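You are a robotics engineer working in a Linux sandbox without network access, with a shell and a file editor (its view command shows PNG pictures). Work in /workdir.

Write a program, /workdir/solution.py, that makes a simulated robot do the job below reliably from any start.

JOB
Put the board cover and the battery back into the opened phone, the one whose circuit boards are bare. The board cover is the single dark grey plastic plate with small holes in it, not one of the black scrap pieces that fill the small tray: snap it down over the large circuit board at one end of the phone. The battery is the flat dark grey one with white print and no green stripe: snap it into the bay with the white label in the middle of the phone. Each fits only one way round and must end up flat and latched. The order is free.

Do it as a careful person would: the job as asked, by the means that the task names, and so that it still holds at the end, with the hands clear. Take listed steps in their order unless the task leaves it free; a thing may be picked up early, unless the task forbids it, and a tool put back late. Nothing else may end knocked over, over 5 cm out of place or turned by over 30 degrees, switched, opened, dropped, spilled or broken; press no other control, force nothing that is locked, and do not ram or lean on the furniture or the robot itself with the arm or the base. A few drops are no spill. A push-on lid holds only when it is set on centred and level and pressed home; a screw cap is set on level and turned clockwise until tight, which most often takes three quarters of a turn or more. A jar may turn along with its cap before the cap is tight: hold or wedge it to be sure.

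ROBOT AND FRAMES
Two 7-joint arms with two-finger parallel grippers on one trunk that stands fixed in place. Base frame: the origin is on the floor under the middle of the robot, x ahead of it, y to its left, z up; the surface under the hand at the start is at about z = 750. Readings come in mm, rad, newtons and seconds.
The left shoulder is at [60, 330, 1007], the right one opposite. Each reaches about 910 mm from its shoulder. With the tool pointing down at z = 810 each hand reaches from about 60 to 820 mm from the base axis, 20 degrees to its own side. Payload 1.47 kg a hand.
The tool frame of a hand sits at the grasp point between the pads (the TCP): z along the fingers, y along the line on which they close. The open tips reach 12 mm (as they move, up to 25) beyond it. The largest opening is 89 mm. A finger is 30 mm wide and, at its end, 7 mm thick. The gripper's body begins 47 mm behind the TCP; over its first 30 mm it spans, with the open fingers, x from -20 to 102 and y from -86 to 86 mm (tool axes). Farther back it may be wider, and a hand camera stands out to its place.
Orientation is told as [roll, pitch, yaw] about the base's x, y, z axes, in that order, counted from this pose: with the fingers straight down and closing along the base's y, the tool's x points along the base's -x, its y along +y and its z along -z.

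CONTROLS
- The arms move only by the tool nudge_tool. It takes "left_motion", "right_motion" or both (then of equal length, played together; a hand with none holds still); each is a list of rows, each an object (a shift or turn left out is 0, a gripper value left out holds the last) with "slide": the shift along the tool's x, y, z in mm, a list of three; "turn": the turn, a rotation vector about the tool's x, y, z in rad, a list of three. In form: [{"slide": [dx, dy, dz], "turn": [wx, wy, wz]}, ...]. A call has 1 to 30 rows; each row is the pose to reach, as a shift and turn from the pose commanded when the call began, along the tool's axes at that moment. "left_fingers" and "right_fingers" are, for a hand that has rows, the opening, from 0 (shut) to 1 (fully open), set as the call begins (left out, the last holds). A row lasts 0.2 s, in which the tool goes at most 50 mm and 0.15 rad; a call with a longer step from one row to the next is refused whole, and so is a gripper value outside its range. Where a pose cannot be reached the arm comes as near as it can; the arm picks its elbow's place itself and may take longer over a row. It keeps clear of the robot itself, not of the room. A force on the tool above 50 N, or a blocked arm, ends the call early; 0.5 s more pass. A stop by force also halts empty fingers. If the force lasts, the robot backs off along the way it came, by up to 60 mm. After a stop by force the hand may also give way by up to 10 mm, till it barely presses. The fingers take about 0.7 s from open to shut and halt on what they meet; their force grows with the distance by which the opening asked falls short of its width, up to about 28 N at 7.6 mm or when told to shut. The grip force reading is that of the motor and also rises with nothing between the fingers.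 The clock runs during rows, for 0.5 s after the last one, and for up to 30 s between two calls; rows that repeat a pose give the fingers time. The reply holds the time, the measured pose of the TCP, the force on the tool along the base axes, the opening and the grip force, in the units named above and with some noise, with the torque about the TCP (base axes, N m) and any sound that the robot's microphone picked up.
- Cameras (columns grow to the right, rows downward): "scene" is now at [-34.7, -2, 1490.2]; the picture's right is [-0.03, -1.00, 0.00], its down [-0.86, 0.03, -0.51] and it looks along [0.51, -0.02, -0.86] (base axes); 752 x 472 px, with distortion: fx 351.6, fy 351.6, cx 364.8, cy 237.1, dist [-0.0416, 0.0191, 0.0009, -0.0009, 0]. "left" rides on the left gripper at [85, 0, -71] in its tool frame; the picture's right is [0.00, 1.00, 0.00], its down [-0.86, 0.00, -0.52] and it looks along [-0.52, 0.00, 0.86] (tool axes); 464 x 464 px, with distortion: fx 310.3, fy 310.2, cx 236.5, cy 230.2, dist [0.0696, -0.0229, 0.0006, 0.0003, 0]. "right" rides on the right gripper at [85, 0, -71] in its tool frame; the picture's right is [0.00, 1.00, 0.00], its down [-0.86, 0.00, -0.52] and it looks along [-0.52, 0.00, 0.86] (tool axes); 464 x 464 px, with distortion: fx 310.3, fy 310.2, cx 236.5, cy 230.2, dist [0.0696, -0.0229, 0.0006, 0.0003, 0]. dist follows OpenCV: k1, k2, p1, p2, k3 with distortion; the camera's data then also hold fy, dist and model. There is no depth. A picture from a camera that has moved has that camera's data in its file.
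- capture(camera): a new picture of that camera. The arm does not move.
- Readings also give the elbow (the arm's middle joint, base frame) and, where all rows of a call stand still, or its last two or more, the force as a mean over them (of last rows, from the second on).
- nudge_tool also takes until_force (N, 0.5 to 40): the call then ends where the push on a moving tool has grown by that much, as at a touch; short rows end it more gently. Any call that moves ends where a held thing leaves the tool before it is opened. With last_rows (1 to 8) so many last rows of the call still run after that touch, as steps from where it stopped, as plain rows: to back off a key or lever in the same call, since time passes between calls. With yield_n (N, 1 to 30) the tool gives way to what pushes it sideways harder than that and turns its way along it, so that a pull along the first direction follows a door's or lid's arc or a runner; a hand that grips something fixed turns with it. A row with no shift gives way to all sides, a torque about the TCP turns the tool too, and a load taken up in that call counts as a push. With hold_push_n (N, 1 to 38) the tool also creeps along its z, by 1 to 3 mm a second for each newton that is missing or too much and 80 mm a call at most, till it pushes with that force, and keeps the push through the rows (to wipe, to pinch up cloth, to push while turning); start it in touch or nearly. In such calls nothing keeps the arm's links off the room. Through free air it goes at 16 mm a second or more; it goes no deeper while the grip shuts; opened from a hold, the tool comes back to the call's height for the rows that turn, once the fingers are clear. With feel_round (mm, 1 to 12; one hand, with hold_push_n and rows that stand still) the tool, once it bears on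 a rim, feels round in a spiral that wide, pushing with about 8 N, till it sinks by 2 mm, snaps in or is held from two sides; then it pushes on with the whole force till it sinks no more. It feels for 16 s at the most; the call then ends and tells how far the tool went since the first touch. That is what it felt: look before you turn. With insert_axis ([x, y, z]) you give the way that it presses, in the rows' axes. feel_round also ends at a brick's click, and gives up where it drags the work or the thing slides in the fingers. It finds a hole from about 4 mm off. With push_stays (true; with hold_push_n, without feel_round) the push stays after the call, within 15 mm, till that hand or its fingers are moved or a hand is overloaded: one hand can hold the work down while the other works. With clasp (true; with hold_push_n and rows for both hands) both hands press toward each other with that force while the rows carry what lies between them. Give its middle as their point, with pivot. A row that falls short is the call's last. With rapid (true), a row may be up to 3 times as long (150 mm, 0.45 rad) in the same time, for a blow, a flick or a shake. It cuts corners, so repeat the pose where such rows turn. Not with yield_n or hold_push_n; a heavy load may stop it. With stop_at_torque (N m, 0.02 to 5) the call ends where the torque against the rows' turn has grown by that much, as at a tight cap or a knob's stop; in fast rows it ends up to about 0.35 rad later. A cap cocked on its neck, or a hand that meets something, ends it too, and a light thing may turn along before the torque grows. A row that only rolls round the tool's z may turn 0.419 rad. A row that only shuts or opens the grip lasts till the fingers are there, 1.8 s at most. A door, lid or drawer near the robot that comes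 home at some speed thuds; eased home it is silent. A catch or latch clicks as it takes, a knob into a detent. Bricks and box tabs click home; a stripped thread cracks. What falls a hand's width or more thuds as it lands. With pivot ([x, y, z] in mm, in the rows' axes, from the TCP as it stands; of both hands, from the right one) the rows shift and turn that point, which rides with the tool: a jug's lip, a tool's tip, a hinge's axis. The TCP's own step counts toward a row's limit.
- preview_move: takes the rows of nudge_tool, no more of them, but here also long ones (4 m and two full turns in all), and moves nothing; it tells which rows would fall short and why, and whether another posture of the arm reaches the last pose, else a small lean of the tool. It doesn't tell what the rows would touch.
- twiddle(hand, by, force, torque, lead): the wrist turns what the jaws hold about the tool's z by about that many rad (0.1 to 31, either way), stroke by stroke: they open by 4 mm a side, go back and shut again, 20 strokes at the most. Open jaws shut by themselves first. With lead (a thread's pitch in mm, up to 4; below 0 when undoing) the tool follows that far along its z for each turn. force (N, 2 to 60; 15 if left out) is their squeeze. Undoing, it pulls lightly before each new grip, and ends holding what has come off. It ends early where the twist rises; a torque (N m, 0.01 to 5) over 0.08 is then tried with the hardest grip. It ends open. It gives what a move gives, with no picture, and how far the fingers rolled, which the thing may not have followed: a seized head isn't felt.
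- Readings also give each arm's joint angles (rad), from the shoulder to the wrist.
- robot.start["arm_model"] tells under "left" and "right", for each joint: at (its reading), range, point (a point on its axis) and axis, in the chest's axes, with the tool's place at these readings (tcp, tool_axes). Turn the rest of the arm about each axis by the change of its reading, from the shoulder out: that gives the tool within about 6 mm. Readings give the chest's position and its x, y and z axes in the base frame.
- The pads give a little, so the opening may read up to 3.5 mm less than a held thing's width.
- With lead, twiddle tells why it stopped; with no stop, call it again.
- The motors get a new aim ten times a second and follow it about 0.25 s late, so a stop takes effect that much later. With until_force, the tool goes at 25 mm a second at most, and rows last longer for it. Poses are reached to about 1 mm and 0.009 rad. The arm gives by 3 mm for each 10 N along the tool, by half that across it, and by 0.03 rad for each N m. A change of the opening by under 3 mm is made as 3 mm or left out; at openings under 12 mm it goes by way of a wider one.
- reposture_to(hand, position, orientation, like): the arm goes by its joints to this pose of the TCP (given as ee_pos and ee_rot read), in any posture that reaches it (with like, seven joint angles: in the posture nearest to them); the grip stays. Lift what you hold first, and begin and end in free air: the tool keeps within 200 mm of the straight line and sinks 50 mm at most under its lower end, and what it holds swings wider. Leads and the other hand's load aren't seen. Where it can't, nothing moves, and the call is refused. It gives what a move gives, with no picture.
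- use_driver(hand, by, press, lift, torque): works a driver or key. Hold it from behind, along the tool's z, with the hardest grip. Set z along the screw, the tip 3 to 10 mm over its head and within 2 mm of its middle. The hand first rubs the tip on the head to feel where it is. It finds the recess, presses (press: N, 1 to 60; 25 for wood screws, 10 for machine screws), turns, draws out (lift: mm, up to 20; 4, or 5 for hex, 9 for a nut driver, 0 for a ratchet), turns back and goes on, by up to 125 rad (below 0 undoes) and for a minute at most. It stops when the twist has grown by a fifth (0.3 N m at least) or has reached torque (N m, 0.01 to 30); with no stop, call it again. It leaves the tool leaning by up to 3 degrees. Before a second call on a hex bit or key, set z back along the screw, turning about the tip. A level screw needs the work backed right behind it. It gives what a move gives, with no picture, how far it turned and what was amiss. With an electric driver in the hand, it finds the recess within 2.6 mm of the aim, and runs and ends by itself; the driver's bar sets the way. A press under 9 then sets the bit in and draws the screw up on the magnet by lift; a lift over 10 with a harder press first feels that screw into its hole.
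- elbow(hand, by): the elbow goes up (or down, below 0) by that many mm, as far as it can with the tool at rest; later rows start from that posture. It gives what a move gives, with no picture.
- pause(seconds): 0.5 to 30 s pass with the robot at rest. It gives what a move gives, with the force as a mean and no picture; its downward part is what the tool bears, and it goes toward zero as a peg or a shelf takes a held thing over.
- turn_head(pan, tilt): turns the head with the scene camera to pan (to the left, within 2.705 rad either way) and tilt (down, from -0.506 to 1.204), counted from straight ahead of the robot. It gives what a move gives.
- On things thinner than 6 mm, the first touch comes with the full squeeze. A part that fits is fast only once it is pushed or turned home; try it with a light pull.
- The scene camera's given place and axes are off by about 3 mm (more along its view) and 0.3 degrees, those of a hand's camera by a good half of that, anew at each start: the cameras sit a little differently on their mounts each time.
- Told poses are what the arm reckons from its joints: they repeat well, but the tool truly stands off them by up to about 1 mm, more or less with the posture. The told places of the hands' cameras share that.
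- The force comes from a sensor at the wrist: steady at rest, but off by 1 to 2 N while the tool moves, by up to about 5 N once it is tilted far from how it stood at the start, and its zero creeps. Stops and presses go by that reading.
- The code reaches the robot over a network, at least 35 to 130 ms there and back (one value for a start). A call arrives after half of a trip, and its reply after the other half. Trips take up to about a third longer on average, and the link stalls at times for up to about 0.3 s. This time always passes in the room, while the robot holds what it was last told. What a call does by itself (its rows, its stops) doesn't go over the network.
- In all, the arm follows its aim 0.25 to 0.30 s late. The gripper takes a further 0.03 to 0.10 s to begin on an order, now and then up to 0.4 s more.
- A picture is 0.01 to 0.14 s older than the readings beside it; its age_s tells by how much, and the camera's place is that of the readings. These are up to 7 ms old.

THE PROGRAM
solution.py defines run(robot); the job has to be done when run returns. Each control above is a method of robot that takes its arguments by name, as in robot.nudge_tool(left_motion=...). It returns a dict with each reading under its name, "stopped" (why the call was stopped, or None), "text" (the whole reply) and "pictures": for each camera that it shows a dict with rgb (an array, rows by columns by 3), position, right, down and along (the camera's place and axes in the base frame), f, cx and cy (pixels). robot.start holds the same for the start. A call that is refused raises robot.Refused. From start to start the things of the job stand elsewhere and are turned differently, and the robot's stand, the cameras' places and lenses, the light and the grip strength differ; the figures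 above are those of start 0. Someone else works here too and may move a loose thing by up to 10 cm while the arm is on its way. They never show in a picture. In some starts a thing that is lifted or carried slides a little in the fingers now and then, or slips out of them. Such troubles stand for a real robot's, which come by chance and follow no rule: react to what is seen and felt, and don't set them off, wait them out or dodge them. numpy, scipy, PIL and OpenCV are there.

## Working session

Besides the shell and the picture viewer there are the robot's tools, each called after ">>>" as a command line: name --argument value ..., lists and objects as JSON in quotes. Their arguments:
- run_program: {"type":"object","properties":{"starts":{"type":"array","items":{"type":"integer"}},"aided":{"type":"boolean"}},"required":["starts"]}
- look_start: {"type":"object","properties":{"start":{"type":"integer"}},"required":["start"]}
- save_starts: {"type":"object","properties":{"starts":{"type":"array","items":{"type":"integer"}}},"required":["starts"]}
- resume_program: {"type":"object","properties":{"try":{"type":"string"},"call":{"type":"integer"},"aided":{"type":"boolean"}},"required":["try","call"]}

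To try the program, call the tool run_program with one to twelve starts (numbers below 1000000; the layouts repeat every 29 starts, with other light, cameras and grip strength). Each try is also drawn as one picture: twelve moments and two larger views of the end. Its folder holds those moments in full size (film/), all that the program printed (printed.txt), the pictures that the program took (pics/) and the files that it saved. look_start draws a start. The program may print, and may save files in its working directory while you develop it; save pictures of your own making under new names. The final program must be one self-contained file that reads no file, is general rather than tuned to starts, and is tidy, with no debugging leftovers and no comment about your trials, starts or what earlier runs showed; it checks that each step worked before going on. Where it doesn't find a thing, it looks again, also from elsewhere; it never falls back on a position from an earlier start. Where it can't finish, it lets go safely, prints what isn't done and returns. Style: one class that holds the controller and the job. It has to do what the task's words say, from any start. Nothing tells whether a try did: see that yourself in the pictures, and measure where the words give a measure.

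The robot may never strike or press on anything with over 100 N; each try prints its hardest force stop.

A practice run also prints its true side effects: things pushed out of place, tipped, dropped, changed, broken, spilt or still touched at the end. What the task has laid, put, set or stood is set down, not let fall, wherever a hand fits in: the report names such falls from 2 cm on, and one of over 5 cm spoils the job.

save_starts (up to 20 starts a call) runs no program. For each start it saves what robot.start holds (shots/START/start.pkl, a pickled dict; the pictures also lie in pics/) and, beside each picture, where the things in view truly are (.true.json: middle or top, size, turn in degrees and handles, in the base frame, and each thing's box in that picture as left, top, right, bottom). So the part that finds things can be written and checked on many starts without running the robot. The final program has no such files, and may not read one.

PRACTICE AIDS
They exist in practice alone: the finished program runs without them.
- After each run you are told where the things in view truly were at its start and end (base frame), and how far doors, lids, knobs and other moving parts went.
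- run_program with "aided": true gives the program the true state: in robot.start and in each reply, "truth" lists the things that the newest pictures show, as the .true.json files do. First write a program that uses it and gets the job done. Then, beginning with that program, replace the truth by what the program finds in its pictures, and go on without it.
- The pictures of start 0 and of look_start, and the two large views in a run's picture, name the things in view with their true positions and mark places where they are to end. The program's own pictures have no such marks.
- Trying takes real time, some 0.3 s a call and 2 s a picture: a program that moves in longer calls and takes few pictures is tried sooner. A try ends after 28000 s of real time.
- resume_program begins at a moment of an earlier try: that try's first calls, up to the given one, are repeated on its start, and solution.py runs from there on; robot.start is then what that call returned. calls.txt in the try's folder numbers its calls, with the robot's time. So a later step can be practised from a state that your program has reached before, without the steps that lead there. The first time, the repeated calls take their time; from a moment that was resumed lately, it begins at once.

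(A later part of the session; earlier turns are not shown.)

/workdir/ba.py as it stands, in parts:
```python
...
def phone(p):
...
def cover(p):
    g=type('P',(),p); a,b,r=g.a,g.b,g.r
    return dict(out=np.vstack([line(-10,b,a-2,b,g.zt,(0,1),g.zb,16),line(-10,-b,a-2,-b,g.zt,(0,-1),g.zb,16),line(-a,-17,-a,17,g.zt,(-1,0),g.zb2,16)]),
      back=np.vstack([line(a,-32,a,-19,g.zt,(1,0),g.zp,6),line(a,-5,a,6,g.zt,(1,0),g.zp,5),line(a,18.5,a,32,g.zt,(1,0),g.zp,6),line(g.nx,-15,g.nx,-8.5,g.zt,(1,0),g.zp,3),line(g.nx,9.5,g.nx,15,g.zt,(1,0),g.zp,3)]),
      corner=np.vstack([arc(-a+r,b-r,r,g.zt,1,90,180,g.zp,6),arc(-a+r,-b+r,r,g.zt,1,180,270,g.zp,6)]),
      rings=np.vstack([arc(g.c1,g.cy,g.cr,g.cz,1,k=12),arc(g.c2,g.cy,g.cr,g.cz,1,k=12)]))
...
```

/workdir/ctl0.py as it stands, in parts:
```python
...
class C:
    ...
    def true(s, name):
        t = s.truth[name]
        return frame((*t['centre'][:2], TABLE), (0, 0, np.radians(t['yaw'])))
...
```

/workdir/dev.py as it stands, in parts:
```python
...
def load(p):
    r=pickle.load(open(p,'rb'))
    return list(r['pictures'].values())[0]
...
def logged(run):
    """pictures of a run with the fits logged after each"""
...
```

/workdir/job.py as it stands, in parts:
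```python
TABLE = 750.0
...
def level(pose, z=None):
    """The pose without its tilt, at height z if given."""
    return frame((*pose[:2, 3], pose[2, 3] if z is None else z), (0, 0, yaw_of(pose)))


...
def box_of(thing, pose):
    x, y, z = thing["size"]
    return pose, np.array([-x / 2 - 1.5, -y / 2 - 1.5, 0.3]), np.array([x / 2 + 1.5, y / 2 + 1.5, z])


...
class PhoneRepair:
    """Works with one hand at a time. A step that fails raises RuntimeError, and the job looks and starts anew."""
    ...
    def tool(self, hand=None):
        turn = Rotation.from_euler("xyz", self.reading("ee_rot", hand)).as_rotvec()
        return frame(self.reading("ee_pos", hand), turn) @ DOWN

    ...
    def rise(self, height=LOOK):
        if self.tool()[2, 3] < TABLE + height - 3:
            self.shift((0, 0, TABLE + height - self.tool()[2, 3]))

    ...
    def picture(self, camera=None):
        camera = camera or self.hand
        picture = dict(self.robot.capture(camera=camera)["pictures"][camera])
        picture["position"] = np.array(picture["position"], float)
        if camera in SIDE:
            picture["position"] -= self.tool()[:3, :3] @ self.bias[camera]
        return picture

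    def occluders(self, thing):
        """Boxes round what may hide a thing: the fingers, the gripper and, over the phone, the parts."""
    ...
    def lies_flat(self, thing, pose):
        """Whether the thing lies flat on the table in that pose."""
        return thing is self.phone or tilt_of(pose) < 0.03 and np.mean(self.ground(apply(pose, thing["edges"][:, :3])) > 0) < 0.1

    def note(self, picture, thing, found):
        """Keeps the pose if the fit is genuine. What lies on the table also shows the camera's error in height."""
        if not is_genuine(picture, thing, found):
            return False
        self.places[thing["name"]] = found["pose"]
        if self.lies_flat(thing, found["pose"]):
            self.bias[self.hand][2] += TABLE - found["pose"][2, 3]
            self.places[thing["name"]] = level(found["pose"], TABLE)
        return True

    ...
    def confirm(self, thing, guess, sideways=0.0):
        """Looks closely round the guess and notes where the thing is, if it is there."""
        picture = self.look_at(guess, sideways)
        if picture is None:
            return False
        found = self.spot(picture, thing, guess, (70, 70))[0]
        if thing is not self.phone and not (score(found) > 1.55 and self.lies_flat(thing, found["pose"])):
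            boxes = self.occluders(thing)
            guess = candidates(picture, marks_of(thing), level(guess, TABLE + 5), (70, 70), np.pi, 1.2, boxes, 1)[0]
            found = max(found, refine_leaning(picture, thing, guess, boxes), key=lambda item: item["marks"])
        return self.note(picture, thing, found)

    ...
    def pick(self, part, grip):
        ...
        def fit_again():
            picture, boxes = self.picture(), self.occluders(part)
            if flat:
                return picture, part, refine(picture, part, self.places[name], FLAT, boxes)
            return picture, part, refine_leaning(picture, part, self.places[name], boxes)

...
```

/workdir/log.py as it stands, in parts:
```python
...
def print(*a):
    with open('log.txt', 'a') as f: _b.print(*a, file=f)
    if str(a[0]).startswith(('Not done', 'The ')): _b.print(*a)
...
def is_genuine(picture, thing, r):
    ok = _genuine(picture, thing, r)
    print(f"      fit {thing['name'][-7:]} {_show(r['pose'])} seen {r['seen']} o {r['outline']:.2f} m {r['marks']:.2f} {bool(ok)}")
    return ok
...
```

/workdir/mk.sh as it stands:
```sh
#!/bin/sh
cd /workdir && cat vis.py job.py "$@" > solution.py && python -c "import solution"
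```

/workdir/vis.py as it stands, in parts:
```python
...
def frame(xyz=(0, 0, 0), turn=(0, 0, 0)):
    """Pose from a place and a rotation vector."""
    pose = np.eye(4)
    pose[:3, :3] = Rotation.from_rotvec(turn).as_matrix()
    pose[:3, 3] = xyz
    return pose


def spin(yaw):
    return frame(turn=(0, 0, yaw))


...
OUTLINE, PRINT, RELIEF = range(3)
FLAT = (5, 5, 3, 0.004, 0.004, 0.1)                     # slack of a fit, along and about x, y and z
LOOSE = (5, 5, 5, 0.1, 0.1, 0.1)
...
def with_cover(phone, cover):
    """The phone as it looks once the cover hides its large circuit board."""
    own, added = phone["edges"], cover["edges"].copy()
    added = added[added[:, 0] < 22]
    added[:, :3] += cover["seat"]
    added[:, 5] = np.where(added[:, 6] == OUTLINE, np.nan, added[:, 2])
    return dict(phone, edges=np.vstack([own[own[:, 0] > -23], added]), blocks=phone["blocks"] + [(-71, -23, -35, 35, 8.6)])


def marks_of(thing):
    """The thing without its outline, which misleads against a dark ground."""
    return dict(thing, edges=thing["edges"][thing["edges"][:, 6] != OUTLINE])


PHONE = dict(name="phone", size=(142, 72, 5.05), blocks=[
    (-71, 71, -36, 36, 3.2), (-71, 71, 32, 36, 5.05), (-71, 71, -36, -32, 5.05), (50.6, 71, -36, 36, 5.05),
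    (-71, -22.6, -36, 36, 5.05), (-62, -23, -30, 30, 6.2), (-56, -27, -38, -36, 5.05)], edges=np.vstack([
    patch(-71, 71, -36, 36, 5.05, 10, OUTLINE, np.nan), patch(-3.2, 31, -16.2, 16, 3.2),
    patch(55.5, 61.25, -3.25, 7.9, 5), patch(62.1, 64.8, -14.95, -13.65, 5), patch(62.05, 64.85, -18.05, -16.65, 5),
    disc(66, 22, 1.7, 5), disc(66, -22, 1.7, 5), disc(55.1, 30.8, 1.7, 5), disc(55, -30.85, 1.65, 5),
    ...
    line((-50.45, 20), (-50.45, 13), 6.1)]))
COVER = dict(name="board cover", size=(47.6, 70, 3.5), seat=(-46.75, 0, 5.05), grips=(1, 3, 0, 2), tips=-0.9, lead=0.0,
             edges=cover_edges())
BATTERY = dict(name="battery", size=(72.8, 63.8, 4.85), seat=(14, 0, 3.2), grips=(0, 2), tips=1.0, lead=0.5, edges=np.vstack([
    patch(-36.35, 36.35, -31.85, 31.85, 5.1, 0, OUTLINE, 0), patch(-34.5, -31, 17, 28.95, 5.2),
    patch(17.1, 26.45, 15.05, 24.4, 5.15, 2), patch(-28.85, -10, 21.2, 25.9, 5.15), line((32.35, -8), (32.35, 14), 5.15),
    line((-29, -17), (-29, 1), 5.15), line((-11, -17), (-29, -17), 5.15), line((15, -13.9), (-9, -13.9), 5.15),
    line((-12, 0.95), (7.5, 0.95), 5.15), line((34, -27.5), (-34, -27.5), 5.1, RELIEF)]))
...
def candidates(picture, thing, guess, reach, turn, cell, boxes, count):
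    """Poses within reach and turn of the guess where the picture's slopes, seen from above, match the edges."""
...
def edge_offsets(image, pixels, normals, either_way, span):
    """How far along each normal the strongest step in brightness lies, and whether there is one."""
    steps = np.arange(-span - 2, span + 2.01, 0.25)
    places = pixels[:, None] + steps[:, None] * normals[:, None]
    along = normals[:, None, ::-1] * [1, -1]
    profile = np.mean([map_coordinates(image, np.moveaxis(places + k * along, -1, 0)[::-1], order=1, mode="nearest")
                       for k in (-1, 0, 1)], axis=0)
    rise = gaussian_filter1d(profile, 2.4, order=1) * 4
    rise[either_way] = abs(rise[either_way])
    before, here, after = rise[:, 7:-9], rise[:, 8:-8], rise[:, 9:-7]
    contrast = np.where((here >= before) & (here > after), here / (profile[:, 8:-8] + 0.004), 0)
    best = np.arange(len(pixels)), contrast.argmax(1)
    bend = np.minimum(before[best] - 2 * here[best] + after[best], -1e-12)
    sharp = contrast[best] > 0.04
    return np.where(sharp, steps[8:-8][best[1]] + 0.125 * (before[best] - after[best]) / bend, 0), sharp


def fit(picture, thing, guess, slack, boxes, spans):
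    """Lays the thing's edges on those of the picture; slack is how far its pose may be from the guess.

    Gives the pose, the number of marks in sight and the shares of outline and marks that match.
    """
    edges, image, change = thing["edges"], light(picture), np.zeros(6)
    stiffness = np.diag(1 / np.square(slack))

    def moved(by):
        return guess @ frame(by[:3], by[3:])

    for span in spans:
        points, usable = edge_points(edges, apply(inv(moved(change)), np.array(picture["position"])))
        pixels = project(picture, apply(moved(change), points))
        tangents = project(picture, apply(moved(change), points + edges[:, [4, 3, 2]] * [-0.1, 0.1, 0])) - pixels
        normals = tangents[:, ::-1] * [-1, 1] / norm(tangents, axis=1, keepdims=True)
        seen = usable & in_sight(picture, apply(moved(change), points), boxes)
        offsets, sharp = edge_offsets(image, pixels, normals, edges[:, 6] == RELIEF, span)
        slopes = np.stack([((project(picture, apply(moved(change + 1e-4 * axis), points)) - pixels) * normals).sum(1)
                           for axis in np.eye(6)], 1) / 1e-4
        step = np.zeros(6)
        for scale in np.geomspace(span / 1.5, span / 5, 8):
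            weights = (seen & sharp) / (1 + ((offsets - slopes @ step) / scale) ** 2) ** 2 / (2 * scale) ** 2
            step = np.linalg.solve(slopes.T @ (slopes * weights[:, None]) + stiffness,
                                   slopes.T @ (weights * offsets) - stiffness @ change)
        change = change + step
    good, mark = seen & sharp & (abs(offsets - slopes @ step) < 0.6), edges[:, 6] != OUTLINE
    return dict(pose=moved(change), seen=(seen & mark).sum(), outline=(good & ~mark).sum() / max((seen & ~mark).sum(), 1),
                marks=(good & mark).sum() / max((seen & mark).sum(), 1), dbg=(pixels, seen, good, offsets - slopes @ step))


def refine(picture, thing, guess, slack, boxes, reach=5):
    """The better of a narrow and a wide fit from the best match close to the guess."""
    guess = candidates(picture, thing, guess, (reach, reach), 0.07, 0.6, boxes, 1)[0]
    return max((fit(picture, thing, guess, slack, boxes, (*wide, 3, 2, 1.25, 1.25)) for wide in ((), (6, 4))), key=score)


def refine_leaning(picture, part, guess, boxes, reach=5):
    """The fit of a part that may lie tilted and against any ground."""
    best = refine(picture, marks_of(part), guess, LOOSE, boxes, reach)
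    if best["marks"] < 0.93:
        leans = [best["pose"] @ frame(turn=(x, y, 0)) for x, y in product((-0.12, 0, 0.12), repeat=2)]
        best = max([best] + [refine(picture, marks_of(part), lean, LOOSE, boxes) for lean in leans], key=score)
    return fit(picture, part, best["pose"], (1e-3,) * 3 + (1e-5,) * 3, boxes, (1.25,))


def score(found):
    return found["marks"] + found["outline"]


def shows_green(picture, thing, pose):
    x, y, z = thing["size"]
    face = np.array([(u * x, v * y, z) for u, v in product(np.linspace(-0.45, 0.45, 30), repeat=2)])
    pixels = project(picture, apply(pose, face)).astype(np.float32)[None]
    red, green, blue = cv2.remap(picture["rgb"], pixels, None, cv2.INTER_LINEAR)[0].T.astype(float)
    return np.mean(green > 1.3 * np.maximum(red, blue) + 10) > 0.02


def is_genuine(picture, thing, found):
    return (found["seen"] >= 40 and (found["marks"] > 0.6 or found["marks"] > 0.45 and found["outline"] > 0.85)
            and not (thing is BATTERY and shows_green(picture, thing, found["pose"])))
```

View /workdir/v/a.png

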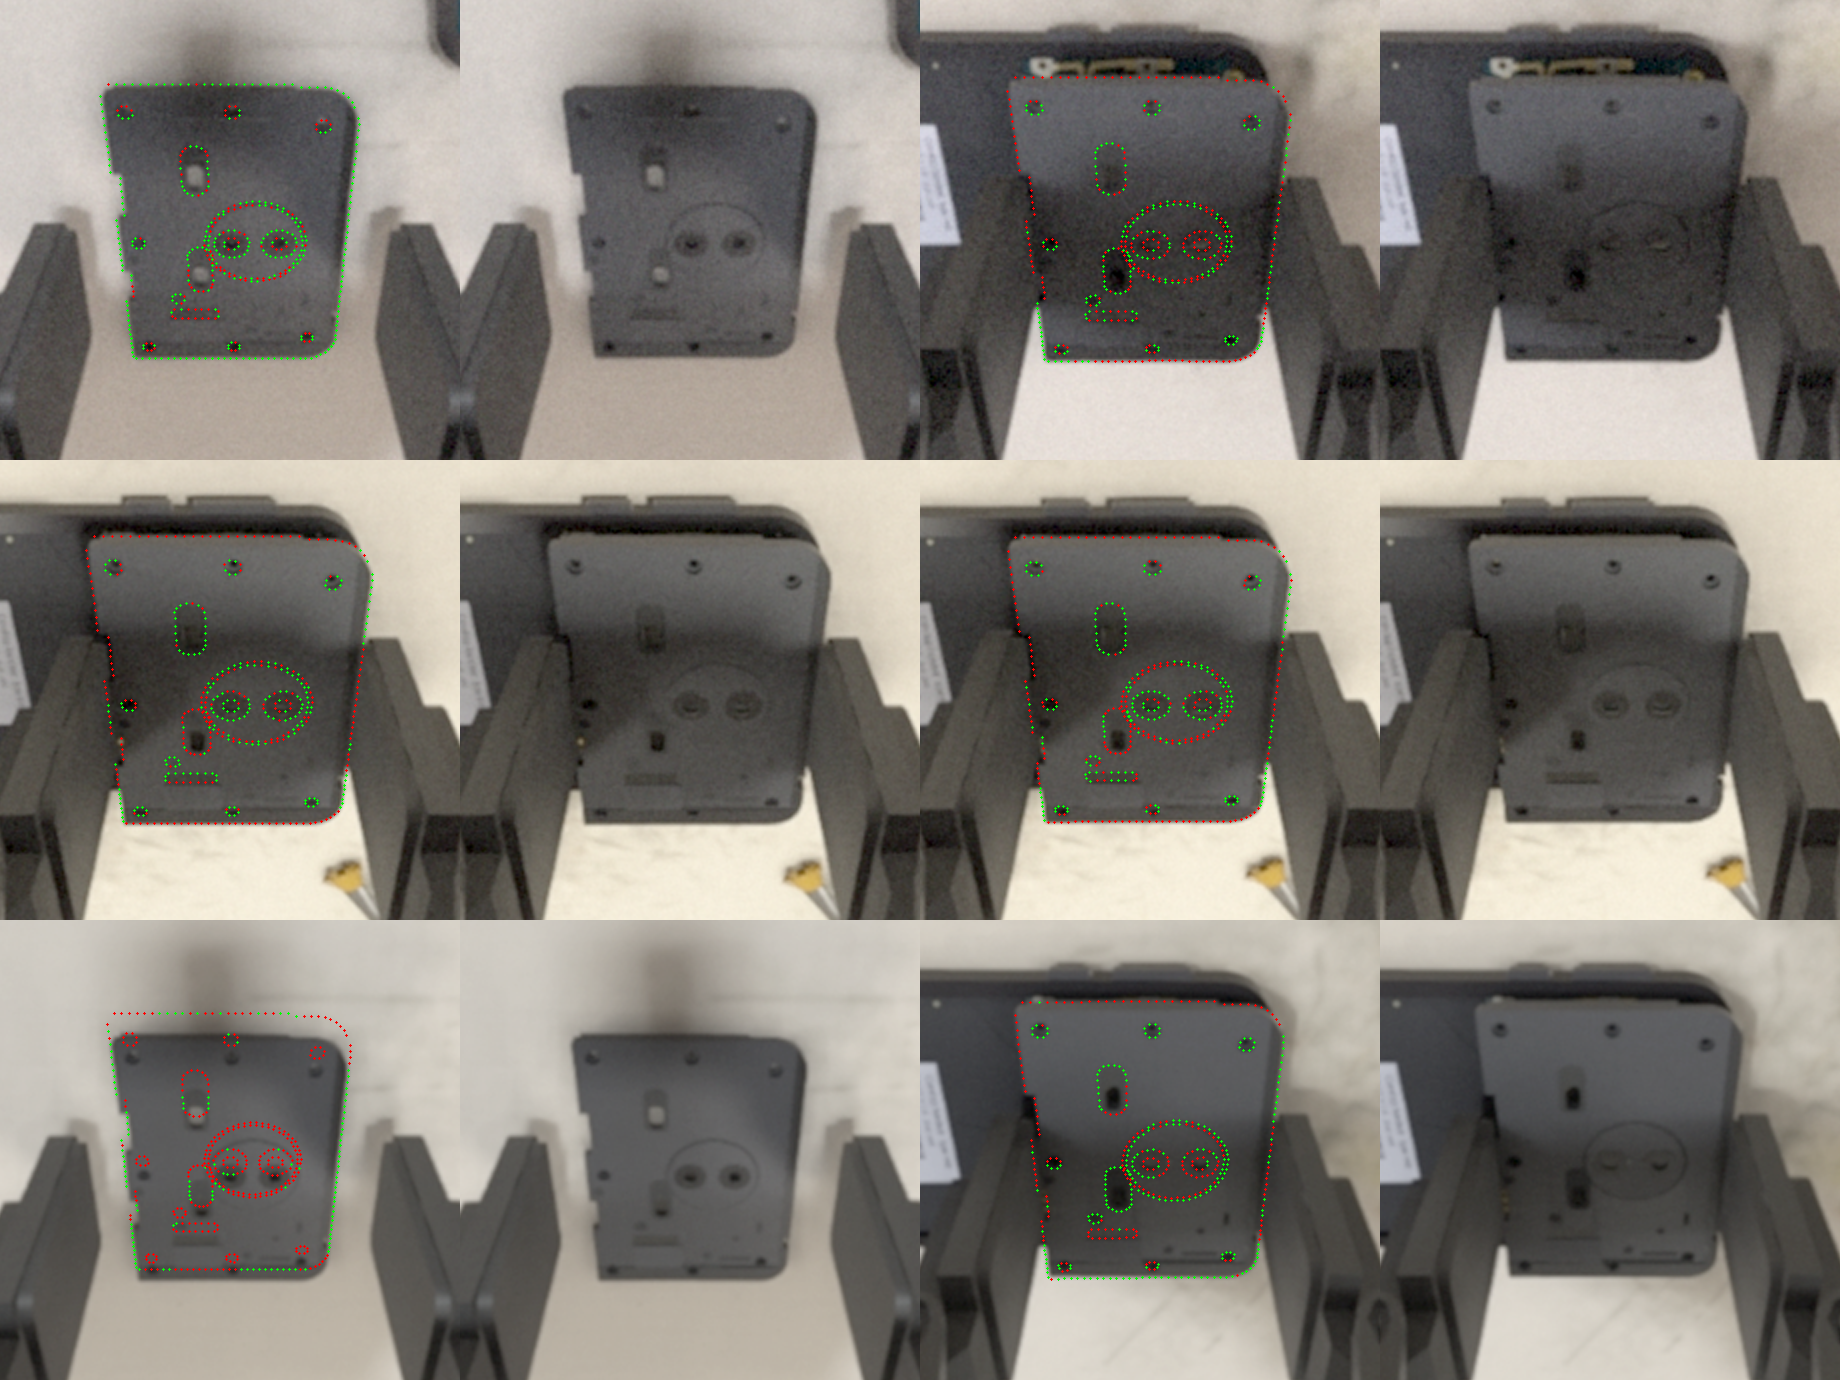

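```bash
cd /workdir && cat > /tmp/x.py <<'E'
from vis import *
from dev import logged
import glob,json,re
np.set_printoptions(suppress=True,precision=2)
rows=[]
for d in sorted(glob.glob('runs/023*')+glob.glob('runs/019*')+glob.glob('runs/016*')):
    n=int(d.split('start')[1])
    t=[x for f in glob.glob(f'shots/{n}/pics/*.true.json') for x in json.load(open(f))['things'] if x['name']=='opened phone'][0]
    L=open(d+'/log.txt').read().split('\n')
    i=next(k for k,l in enumerate(L) if 'fit phone' in l and 'True' in l)
    mv=[l for l in L[:i] if l.startswith('    mv')][-1]
    yaw=eval(re.findall(r'\[.*?\]',mv)[1])[2]
    p=np.array(eval(re.findall(r'\[.*?\]',L[i])[0]))
    e=p-[*t['centre'][:2],750.2]
    e=spin(-yaw)[:3,:3]@e
    if norm(e)<12: rows.append(e); print(d,e)
rows=np.array(rows); print(np.cov(rows.T), np.polyfit(rows[:,2],rows[:,0],1))
E
python < /tmp/x.py
```

```text
Traceback (most recent call last):
  File "<stdin>", line 10, in <module>
StopIteration
```

```bash
cd /workdir && sed -i "s/if 'fit phone' in l and 'True' in l)/if re.search(r'fit +phone.*True',l))/" /tmp/x.py && sed -i "s/+glob.glob('runs\/016\*')//" /tmp/x.py && python < /tmp/x.py
```

```text
runs/019_start2 [ 0.53 -0.73 -0.08]
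runs/019_start3 [-0.28 -0.65  0.92]
runs/019_start5 [ 1.2  -0.11  3.71]
runs/023_start10 [-0.96 -1.81  1.44]
runs/023_start13 [ 0.51  0.96 -0.71]
runs/023_start14 [ 0.56 -0.21  1.8 ]
runs/023_start15 [-0.46 -0.75  0.55]
runs/023_start16 [-2.2  -1.72  2.11]
runs/023_start17 [-0.29  2.32 -1.11]
runs/023_start18 [0.84 1.05 0.15]
runs/023_start19 [ 5.24 -0.55 -4.42]
runs/023_start20 [-3.25 -0.63  5.07]
runs/023_start21 [-0.51 -0.82  2.04]
[[ 3.95  0.5  -3.54]
 [ 0.5   1.3  -0.86]
 [-3.54 -0.86  5.48]] [-0.65  0.64]
```

```bash
cd /workdir && cat > /tmp/e.py <<'E'
s=open('vis.py').read()
def rep(a,b,n=1):
    global s
    assert s.count(a)==n,(a,s.count(a))
    s=s.replace(a,b)
rep('''    """How far along each normal the strongest step in brightness lies, and whether there is one."""
''','''    """How far along each normal the strongest step in brightness lies, and whether there is one.

    Also gives a vote from -1 to 1 on whether the picture gets brighter along the normal at the pixel itself.
    """
''')
rep('''    rise[either_way] = abs''','''    slope = rise[:, len(steps) // 2] / (profile[:, len(steps) // 2] + 0.004)
    rise[either_way] = abs''')
rep('''    return np.where(sharp, steps[8:-8][best[1]] + 0.125 * (before[best] - after[best]) / bend, 0), sharp
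''','''    offsets = steps[8:-8][best[1]] + 0.125 * (before[best] - after[best]) / bend
    return np.where(sharp, offsets, 0), sharp, slope / (abs(slope) + 0.03)
''')
rep("offsets, sharp = edge_offsets","offsets, sharp, votes = edge_offsets")
rep('''                marks=(good & mark).sum() / max((seen & mark).sum(), 1), dbg''','''                marks=(good & mark).sum() / max((seen & mark).sum(), 1),
                votes=votes[seen & (edges[:, 6] == PRINT)].sum() / max((seen & (edges[:, 6] == PRINT)).sum(), 1), dbg''')
open('vis.py','w').write(s)
E
python < /tmp/e.py; cat > /tmp/x.py <<'E'
from vis import *
from dev import logged
import glob,pickle,sys
rng=np.random.default_rng(0)
out=[]
for d in sorted(glob.glob('runs/023*'))+['runs/022_start5','runs/022_start9']:
    L=logged(d[5:])
    P=[(p,f) for p in L for f in p['fits'] if 'cover' in f[0] and f[3]>0.4]
    for p,(n,T,o,m) in P[:14]:
        r=refine_leaning(p,COVER,T,[]); out.append((d,p['n'],'true',r['marks'],r['outline'],r['votes']))
        if rng.random()<0.5:
            r=refine_leaning(p,COVER,T@spin(np.pi),[]); out.append((d,p['n'],'flip',r['marks'],r['outline'],r['votes']))
        else:
            a=rng.uniform(0,7);k=rng.uniform(14,70)
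            r=refine_leaning(p,COVER,T@frame((k*np.cos(a),k*np.sin(a),0),(0,0,rng.choice([0,a]))),[])
            if r['seen']>=40 and norm((r['pose']-T)[:3,3])>4: out.append((d,p['n'],'off',r['marks'],r['outline'],r['votes']))
pickle.dump(out,open('/tmp/votes.pkl','wb'))
for d in sorted({o[0] for o in out}):
    print(d[5:],*[f"{k}: m {min(v[3] for v in V):.2f}-{max(v[3] for v in V):.2f} v {min(v[5] for v in V):.2f}-{max(v[5] for v in V):.2f} |" for k in('true','flip','off') for V in [[o for o in out if o[0]==d and o[2]==k]] if V])
E
time python < /tmp/x.py
```

```text
022_start5 true: m 0.84-0.94 v 0.74-0.89 | flip: m 0.18-0.20 v 0.08-0.22 | off: m 0.03-0.26 v 0.01-0.15 |
022_start9 true: m 0.85-0.92 v 0.70-0.89 | flip: m 0.18-0.59 v 0.13-0.58 | off: m 0.05-0.17 v -0.00-0.13 |
023_start10 true: m 0.56-0.81 v 0.61-0.86 | flip: m 0.23-0.32 v 0.09-0.17 | off: m 0.08-0.28 v -0.01-0.19 |
023_start13 true: m 0.87-0.91 v 0.82-0.89 | flip: m 0.18-0.52 v 0.13-0.58 | off: m 0.07-0.23 v 0.03-0.11 |
023_start14 true: m 0.79-0.91 v 0.71-0.90 | flip: m 0.17-0.56 v 0.08-0.54 | off: m 0.14-0.25 v 0.06-0.17 |
023_start15 true: m 0.47-0.75 v 0.57-0.82 | flip: m 0.31-0.39 v 0.11-0.20 | off: m 0.02-0.35 v 0.02-0.16 |
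023_start16 true: m 0.72-0.84 v 0.72-0.84 | flip: m 0.19-0.48 v 0.09-0.49 | off: m 0.05-0.21 v 0.03-0.12 |
023_start17 true: m 0.82-0.89 v 0.76-0.88 | flip: m 0.19-0.55 v 0.05-0.51 | off: m 0.05-0.20 v 0.05-0.10 |
023_start18 true: m 0.82-0.93 v 0.79-0.91 | flip: m 0.22-0.33 v 0.04-0.13 | off: m 0.09-0.30 v 0.10-0.21 |
023_start19 true: m 0.58-0.77 v 0.65-0.81 | flip: m 0.18-0.23 v 0.03-0.11 | off: m 0.05-0.20 v 0.01-0.12 |
023_start20 true: m 0.62-0.84 v 0.68-0.87 | flip: m 0.35-0.38 v 0.14-0.19 | off: m 0.22-0.32 v 0.09-0.18 |
023_start21 true: m 0.74-0.85 v 0.67-0.87 | flip: m 0.17-0.48 v 0.10-0.44 | off: m 0.02-0.20 v 0.01-0.14 |
real	3m31.186s
user	3m24.872s
sys	0m5.125s
```

```bash
cd /workdir && cat > /tmp/x.py <<'E'
from vis import *
from dev import logged
import glob,pickle,sys,re
from job import *
E
cat > /tmp/x.py <<'E'
import solution as S, glob, re, numpy as np
from vis import *
from dev import logged
rng=np.random.default_rng(0)
PC=with_cover(PHONE,COVER)
def boxes_for(p):
    r=re.findall(r'\[.*?\]',p['mv']); w=float(re.search(r' w (\S+)',p['mv'])[1])
    s=S.PhoneRepair.__new__(S.PhoneRepair); s.hand='left'; s.state={'left_ee_pos':eval(r[0]),'left_ee_rot':eval(r[1]),'left_grip_width':w}; s.phone=None; s.places={}
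    return s.occluders(COVER)
out=[]
for d in sorted(glob.glob('runs/023*')):
    L=logged(d[5:]); covered=False
    for p in L:
        if 'battery' in p['step'] and 'start15' not in d: covered=True
        b=boxes_for(p)
        for n,T,o,m in dict((f[0],f) for f in p['fits']).values():
            if 'cover' in n or m<0.6: continue
            th=BATTERY if 'batt' in n else PC if covered else PHONE
            bb=b+([S.box_of(COVER if 'cover' in f[0] else BATTERY,f[1]) for f in p['fits'] if 'phone' not in f[0]] if 'phone' in n else [])
            r=fit(p,th,T,FLAT if 'phone' in n else LOOSE,bb,(1.25,1.25))
            if abs(r['marks']-m)>0.15: continue
            out.append((d,n,'true',r['marks'],r['outline'],r['votes']))
            a=rng.uniform(0,7);k=rng.uniform(14,90)
            for kind,G in (('flip',T@spin(np.pi)),('off',T@frame((k*np.cos(a),k*np.sin(a),0),(0,0,rng.choice([0,a]))))):
                r=refine(p,th,G,FLAT,bb,12)
                if r['seen']>=40 and (kind=='flip' or norm((r['pose']-T)[:3,3])>4): out.append((d,n,kind,r['marks'],r['outline'],r['votes']))
for n in ('phone','battery'):
  for d in sorted({o[0] for o in out}):
    print(n,d[9:],*[f"{k}: m {min(v[3] for v in V):.2f}-{max(v[3] for v in V):.2f} v {min(v[5] for v in V):.2f}-{max(v[5] for v in V):.2f} |" for k in('true','flip','off') for V in [[o for o in out if o[0]==d and o[2]==k and n in o[1]]] if V])
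E
time python < /tmp/x.py
```

```text
phone start10 true: m 0.79-1.00 v 0.80-0.96 | flip: m 0.05-0.61 v -0.12-0.50 | off: m 0.08-0.61 v -0.01-0.55 |
phone start13 true: m 0.86-1.00 v 0.87-0.97 | flip: m 0.06-0.49 v -0.09-0.46 | off: m 0.10-0.62 v 0.03-0.61 |
phone start14 true: m 0.82-1.00 v 0.78-0.97 | flip: m 0.06-0.53 v -0.08-0.49 | off: m 0.03-0.52 v -0.14-0.45 |
phone start15 true: m 0.94-0.98 v 0.94-0.95 | flip: m 0.22-0.52 v -0.01-0.39 | off: m 0.07-0.29 v 0.09-0.35 |
phone start16 true: m 0.85-1.00 v 0.84-0.96 | flip: m 0.03-0.54 v -0.11-0.44 | off: m 0.03-0.49 v -0.01-0.49 |
phone start17 true: m 0.84-1.00 v 0.87-0.96 | flip: m 0.11-0.48 v -0.09-0.47 | off: m 0.07-0.58 v -0.08-0.48 |
phone start18 true: m 0.80-1.00 v 0.84-0.97 | flip: m 0.07-0.55 v -0.08-0.53 | off: m 0.03-0.34 v -0.10-0.34 |
phone start19 true: m 0.65-1.00 v 0.75-0.96 | flip: m 0.07-0.64 v -0.05-0.60 | off: m 0.01-0.29 v -0.08-0.41 |
phone start20 true: m 0.73-1.00 v 0.63-0.96 | flip: m 0.07-0.54 v -0.05-0.49 | off: m 0.10-0.60 v 0.06-0.56 |
phone start21 true: m 0.83-1.00 v 0.79-0.96 | flip: m 0.03-0.54 v -0.14-0.49 | off: m 0.04-0.26 v -0.10-0.26 |
battery start10 true: m 0.95-0.97 v 0.92-0.94 | flip: m 0.08-0.32 v -0.01-0.11 | off: m 0.09-0.28 v 0.06-0.30 |
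battery start13 true: m 0.95-0.98 v 0.94-0.96 | flip: m 0.04-0.37 v 0.03-0.18 | off: m 0.02-0.28 v 0.05-0.30 |
battery start14 true: m 0.93-0.98 v 0.93-0.95 | flip: m 0.04-0.27 v -0.07-0.23 | off: m 0.02-0.54 v -0.06-0.42 |
battery start15 true: m 0.91-0.97 v 0.92-0.94 | flip: m 0.19-0.42 v -0.05-0.27 | off: m 0.02-0.25 v 0.03-0.23 |
battery start16 true: m 0.95-0.99 v 0.94-0.95 | flip: m 0.04-0.35 v -0.01-0.24 | off: m 0.00-0.18 v -0.03-0.31 |
battery start17 true: m 0.93-0.99 v 0.94-0.96 | flip: m 0.18-0.42 v 0.00-0.09 | off: m 0.05-0.32 v -0.01-0.24 |
battery start18 true: m 0.92-0.99 v 0.93-0.96 | flip: m 0.10-0.37 v -0.06-0.19 | off: m 0.13-0.54 v 0.02-0.37 |
battery start19 true: m 0.95-0.99 v 0.91-0.93 | flip: m 0.06-0.28 v -0.00-0.18 | off: m 0.03-0.17 v -0.02-0.15 |
battery start20 true: m 0.94-0.98 v 0.93-0.95 | flip: m 0.07-0.30 v 0.05-0.18 | off: m 0.01-0.30 v 0.07-0.42 |
battery start21 true: m 0.94-0.99 v 0.93-0.95 | flip: m 0.04-0.32 v 0.01-0.13 | off: m 0.06-0.31 v 0.07-0.31 |
real	1m51.281s
user	1m48.136s
sys	0m2.636s
```

```bash
cd /workdir && python - <<'E'
s=open('/tmp/x.py').read()
s=s.replace("r['outline'],r['votes']))","r['outline'],r['votes'],int((r['dbg'][1]&(th['edges'][:,6]==PRINT)).sum()),th is PC,p['n']))")
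s=s[:s.index("for n in ('phone','battery'):")]+'''
for cov in (False,True):
  print('covered',cov)
  print(' lowest true',[(o[0][14:],o[8],round(o[3],2),round(o[4],2),round(o[5],2),o[6]) for o in sorted((o for o in out if o[2]=='true' and 'phone' in o[1] and o[7]==cov),key=lambda o:o[5])[:6]])
  print(' highest false',[(o[2],round(o[3],2),round(o[4],2),round(o[5],2),o[6]) for o in sorted((o for o in out if o[2]!='true' and 'phone' in o[1] and o[7]==cov),key=lambda o:-o[5])[:12]])
'''
open('/tmp/x.py','w').write('import numpy; numpy.set_printoptions(legacy="1.25")\n'+s)
E
python < /tmp/x.py; grep -hE "fit +phone.*True" runs/023*/log.txt | awk '{print $(NF-1), $(NF-5)}' | sort -n | head -8 | tr '\n' ';'
```

```text
covered False
 lowest true [('20', 74, 0.74, 0.65, 0.63, 263), ('19', 12, 0.95, 0.89, 0.94, 263), ('10', 63, 0.96, 1.0, 0.94, 263), ('15', 60, 0.96, 0.97, 0.94, 263), ('15', 103, 0.98, 0.97, 0.94, 263), ('19', 81, 0.97, 0.98, 0.94, 263)]
 highest false [('off', 0.62, 0.0, 0.61, 61), ('flip', 0.64, 1.0, 0.6, 77), ('off', 0.53, 0.22, 0.56, 112), ('flip', 0.57, 1.0, 0.55, 75), ('off', 0.61, 0.0, 0.55, 82), ('flip', 0.5, 0.74, 0.53, 124), ('off', 0.6, 1.0, 0.51, 77), ('flip', 0.55, 0.0, 0.5, 62), ('flip', 0.61, 1.0, 0.5, 61), ('off', 0.49, 0.96, 0.49, 83), ('flip', 0.54, 1.0, 0.49, 61), ('flip', 0.45, 0.94, 0.49, 77)]
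covered True
 lowest true [('19', 216, 0.66, 0.9, 0.75, 233), ('19', 218, 0.65, 0.89, 0.75, 252), ('19', 222, 0.65, 0.92, 0.76, 250), ('19', 228, 0.66, 0.92, 0.77, 250), ('19', 214, 0.72, 0.96, 0.77, 211), ('14', 153, 0.82, 0.71, 0.78, 180)]
 highest false [('off', 0.19, 0.15, 0.5, 35), ('off', 0.21, 0.09, 0.41, 32), ('off', 0.19, 0.1, 0.26, 45), ('off', 0.14, 0.15, 0.16, 119), ('off', 0.16, 0.19, 0.16, 67), ('off', 0.1, 0.18, 0.16, 113), ('flip', 0.15, 0.5, 0.15, 155), ('off', 0.27, 0.05, 0.14, 120), ('off', 0.13, 0.0, 0.14, 173), ('flip', 0.14, 0.38, 0.13, 159), ('off', 0.15, 0.0, 0.12, 116), ('off', 0.21, 0.59, 0.12, 215)]
0.64 366;0.64 366;0.66 345;0.66 345;0.66 366;0.66 366;0.66 371;0.66 371;
```

```bash
cd /workdir && cat > /tmp/e.py <<'E'
s=open('vis.py').read()
def rep(a,b,n=1):
    global s
    assert s.count(a)==n,(a,s.count(a))
    s=s.replace(a,b)
a=s.index('    good, mark = seen & sharp'); b=s.index('def refine(')
s=s[:a]+'''    good, mark = seen & sharp & (abs(offsets - slopes @ step) < 0.6), edges[:, 6] != OUTLINE
    votes = votes[seen & (edges[:, 6] == PRINT)]
    return dict(pose=moved(change), outline=(good & ~mark).sum() / max((seen & ~mark).sum(), 1),
                marks=(good & mark).sum() / max((seen & mark).sum(), 1),
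                proof=votes.mean() - 3 / np.sqrt(votes.size) if votes.size else -3.0, dbg=(pixels, seen, good, offsets - slopes @ step))


'''+s[b:]
rep('''    Gives the pose, the number of marks in sight and the shares of outline and marks that match.
''','''    Gives the pose, the shares of outline and marks that match, and as proof their mean vote less what chance may give.
''')
rep('''        best = max([best] + [refine(picture, marks_of(part), lean, LOOSE, boxes) for lean in leans], key=score)
''','''        fits = [best] + [refine(picture, marks_of(part), lean, LOOSE, boxes) for lean in leans]
        best = max(fits, key=lambda found: found["marks"] + found["proof"])
''')
a=s.index('def is_genuine')
s=s[:a]+'''def is_genuine(picture, thing, found):
    return found["proof"] > thing["doubt"] and not (thing is BATTERY and shows_green(picture, thing, found["pose"]))
'''
rep('''PHONE = dict(name="phone", size=(142, 72, 5.05), blocks''','''PHONE = dict(name="phone", size=(142, 72, 5.05), doubt=0.32, blocks''')
rep('''tips=-0.9, lead=0.0,
             edges''','''tips=-0.9, lead=0.0,
             doubt=0.18, edges''')
rep('''tips=1.0, lead=0.5, edges=np.vstack([''','''tips=1.0, lead=0.5,
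               doubt=0.3, edges=np.vstack([''')
rep('''    return dict(phone, edges=np.vstack([own[own[:, 0] > -23], added]), blocks=phone["blocks"] + [(-71, -23, -35, 35, 8.6)])''',
'''    return dict(phone, edges=np.vstack([own[own[:, 0] > -23], added]), doubt=cover["doubt"],
                blocks=phone["blocks"] + [(-71, -23, -35, 35, 8.6)])''')
open('vis.py','w').write(s)
s=open('job.py').read()
rep('''        """Keeps the pose if the fit is genuine. What lies on the table also shows the camera's error in height."""
''','''        """Keeps the pose if the fit is genuine. What lies on the table also shows the camera's error along its view."""
''')
rep('''            self.bias[self.hand][2] += TABLE - found["pose"][2, 3]
            self.places[thing["name"]] = level(found["pose"], TABLE)
''','''            error = np.array(picture["along"]) * (found["pose"][2, 3] - TABLE) / picture["along"][2]
            self.bias[self.hand] += self.tool()[:3, :3].T @ error
            self.places[thing["name"]] = level(frame(-error) @ found["pose"])
''')
rep('''        if thing is not self.phone and not (score(found) > 1.55 and self.lies_flat(thing, found["pose"])):
            boxes = self.occluders(thing)
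            guess = candidates(picture, marks_of(thing), level(guess, TABLE + 5), (70, 70), np.pi, 1.2, boxes, 1)[0]
            found = max(found, refine_leaning(picture, thing, guess, boxes), key=lambda item: item["marks"])
''','''        plain = found["outline"] > 0.8 and found["proof"] > thing["doubt"] + 0.2 and self.lies_flat(thing, found["pose"])
        if thing is not self.phone and not plain:
            boxes = self.occluders(thing)
            guesses = candidates(picture, marks_of(thing), level(guess, TABLE + 5), (70, 70), np.pi, 1.2, boxes, 2)
            found = max([found] + [refine_leaning(picture, thing, guess, boxes) for guess in guesses],
                        key=lambda item: item["proof"] + 0.3 * item["outline"])
''')
rep('''refine(picture, part, self.places[name], FLAT, boxes)
            return picture, part, refine_leaning(picture, part, self.places[name], boxes)''','''refine(picture, part, self.places[name], FLAT, boxes, 12)
            return picture, part, refine_leaning(picture, part, self.places[name], boxes, 8)''')
open('job.py','w').write(s)
l=open('log.py').read()
l=l.replace("seen {r['seen']}","seen {int(100*r['proof']+300)}")
open('log.py','w').write(l)
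E
python < /tmp/e.py; sed -i 's/seen {int(100\*r\[.proof.\]+300)}/proof {r["proof"]:.2f}/' log.py; sed -i "s/{r\[\"proof\"\]:.2f}/{r['proof']:.2f}/" log.py; sed -i 's/ seen (\\d+) o / (?:seen|proof) (\\S+) o /' dev.py; grep -n "proof" log.py dev.py; ./mk.sh log.py
```

```text
log.py:14:    print(f"      fit {thing['name'][-7:]} {_show(r['pose'])} proof {r['proof']:.2f} o {r['outline']:.2f} m {r['marks']:.2f} {bool(ok)}")
dev.py:41:        m=re.match(r'\s+fit (.*?) (\[.*?\]) (\[.*?\]) (?:seen|proof) (\S+) o (\S+) m (\S+)',l)
```

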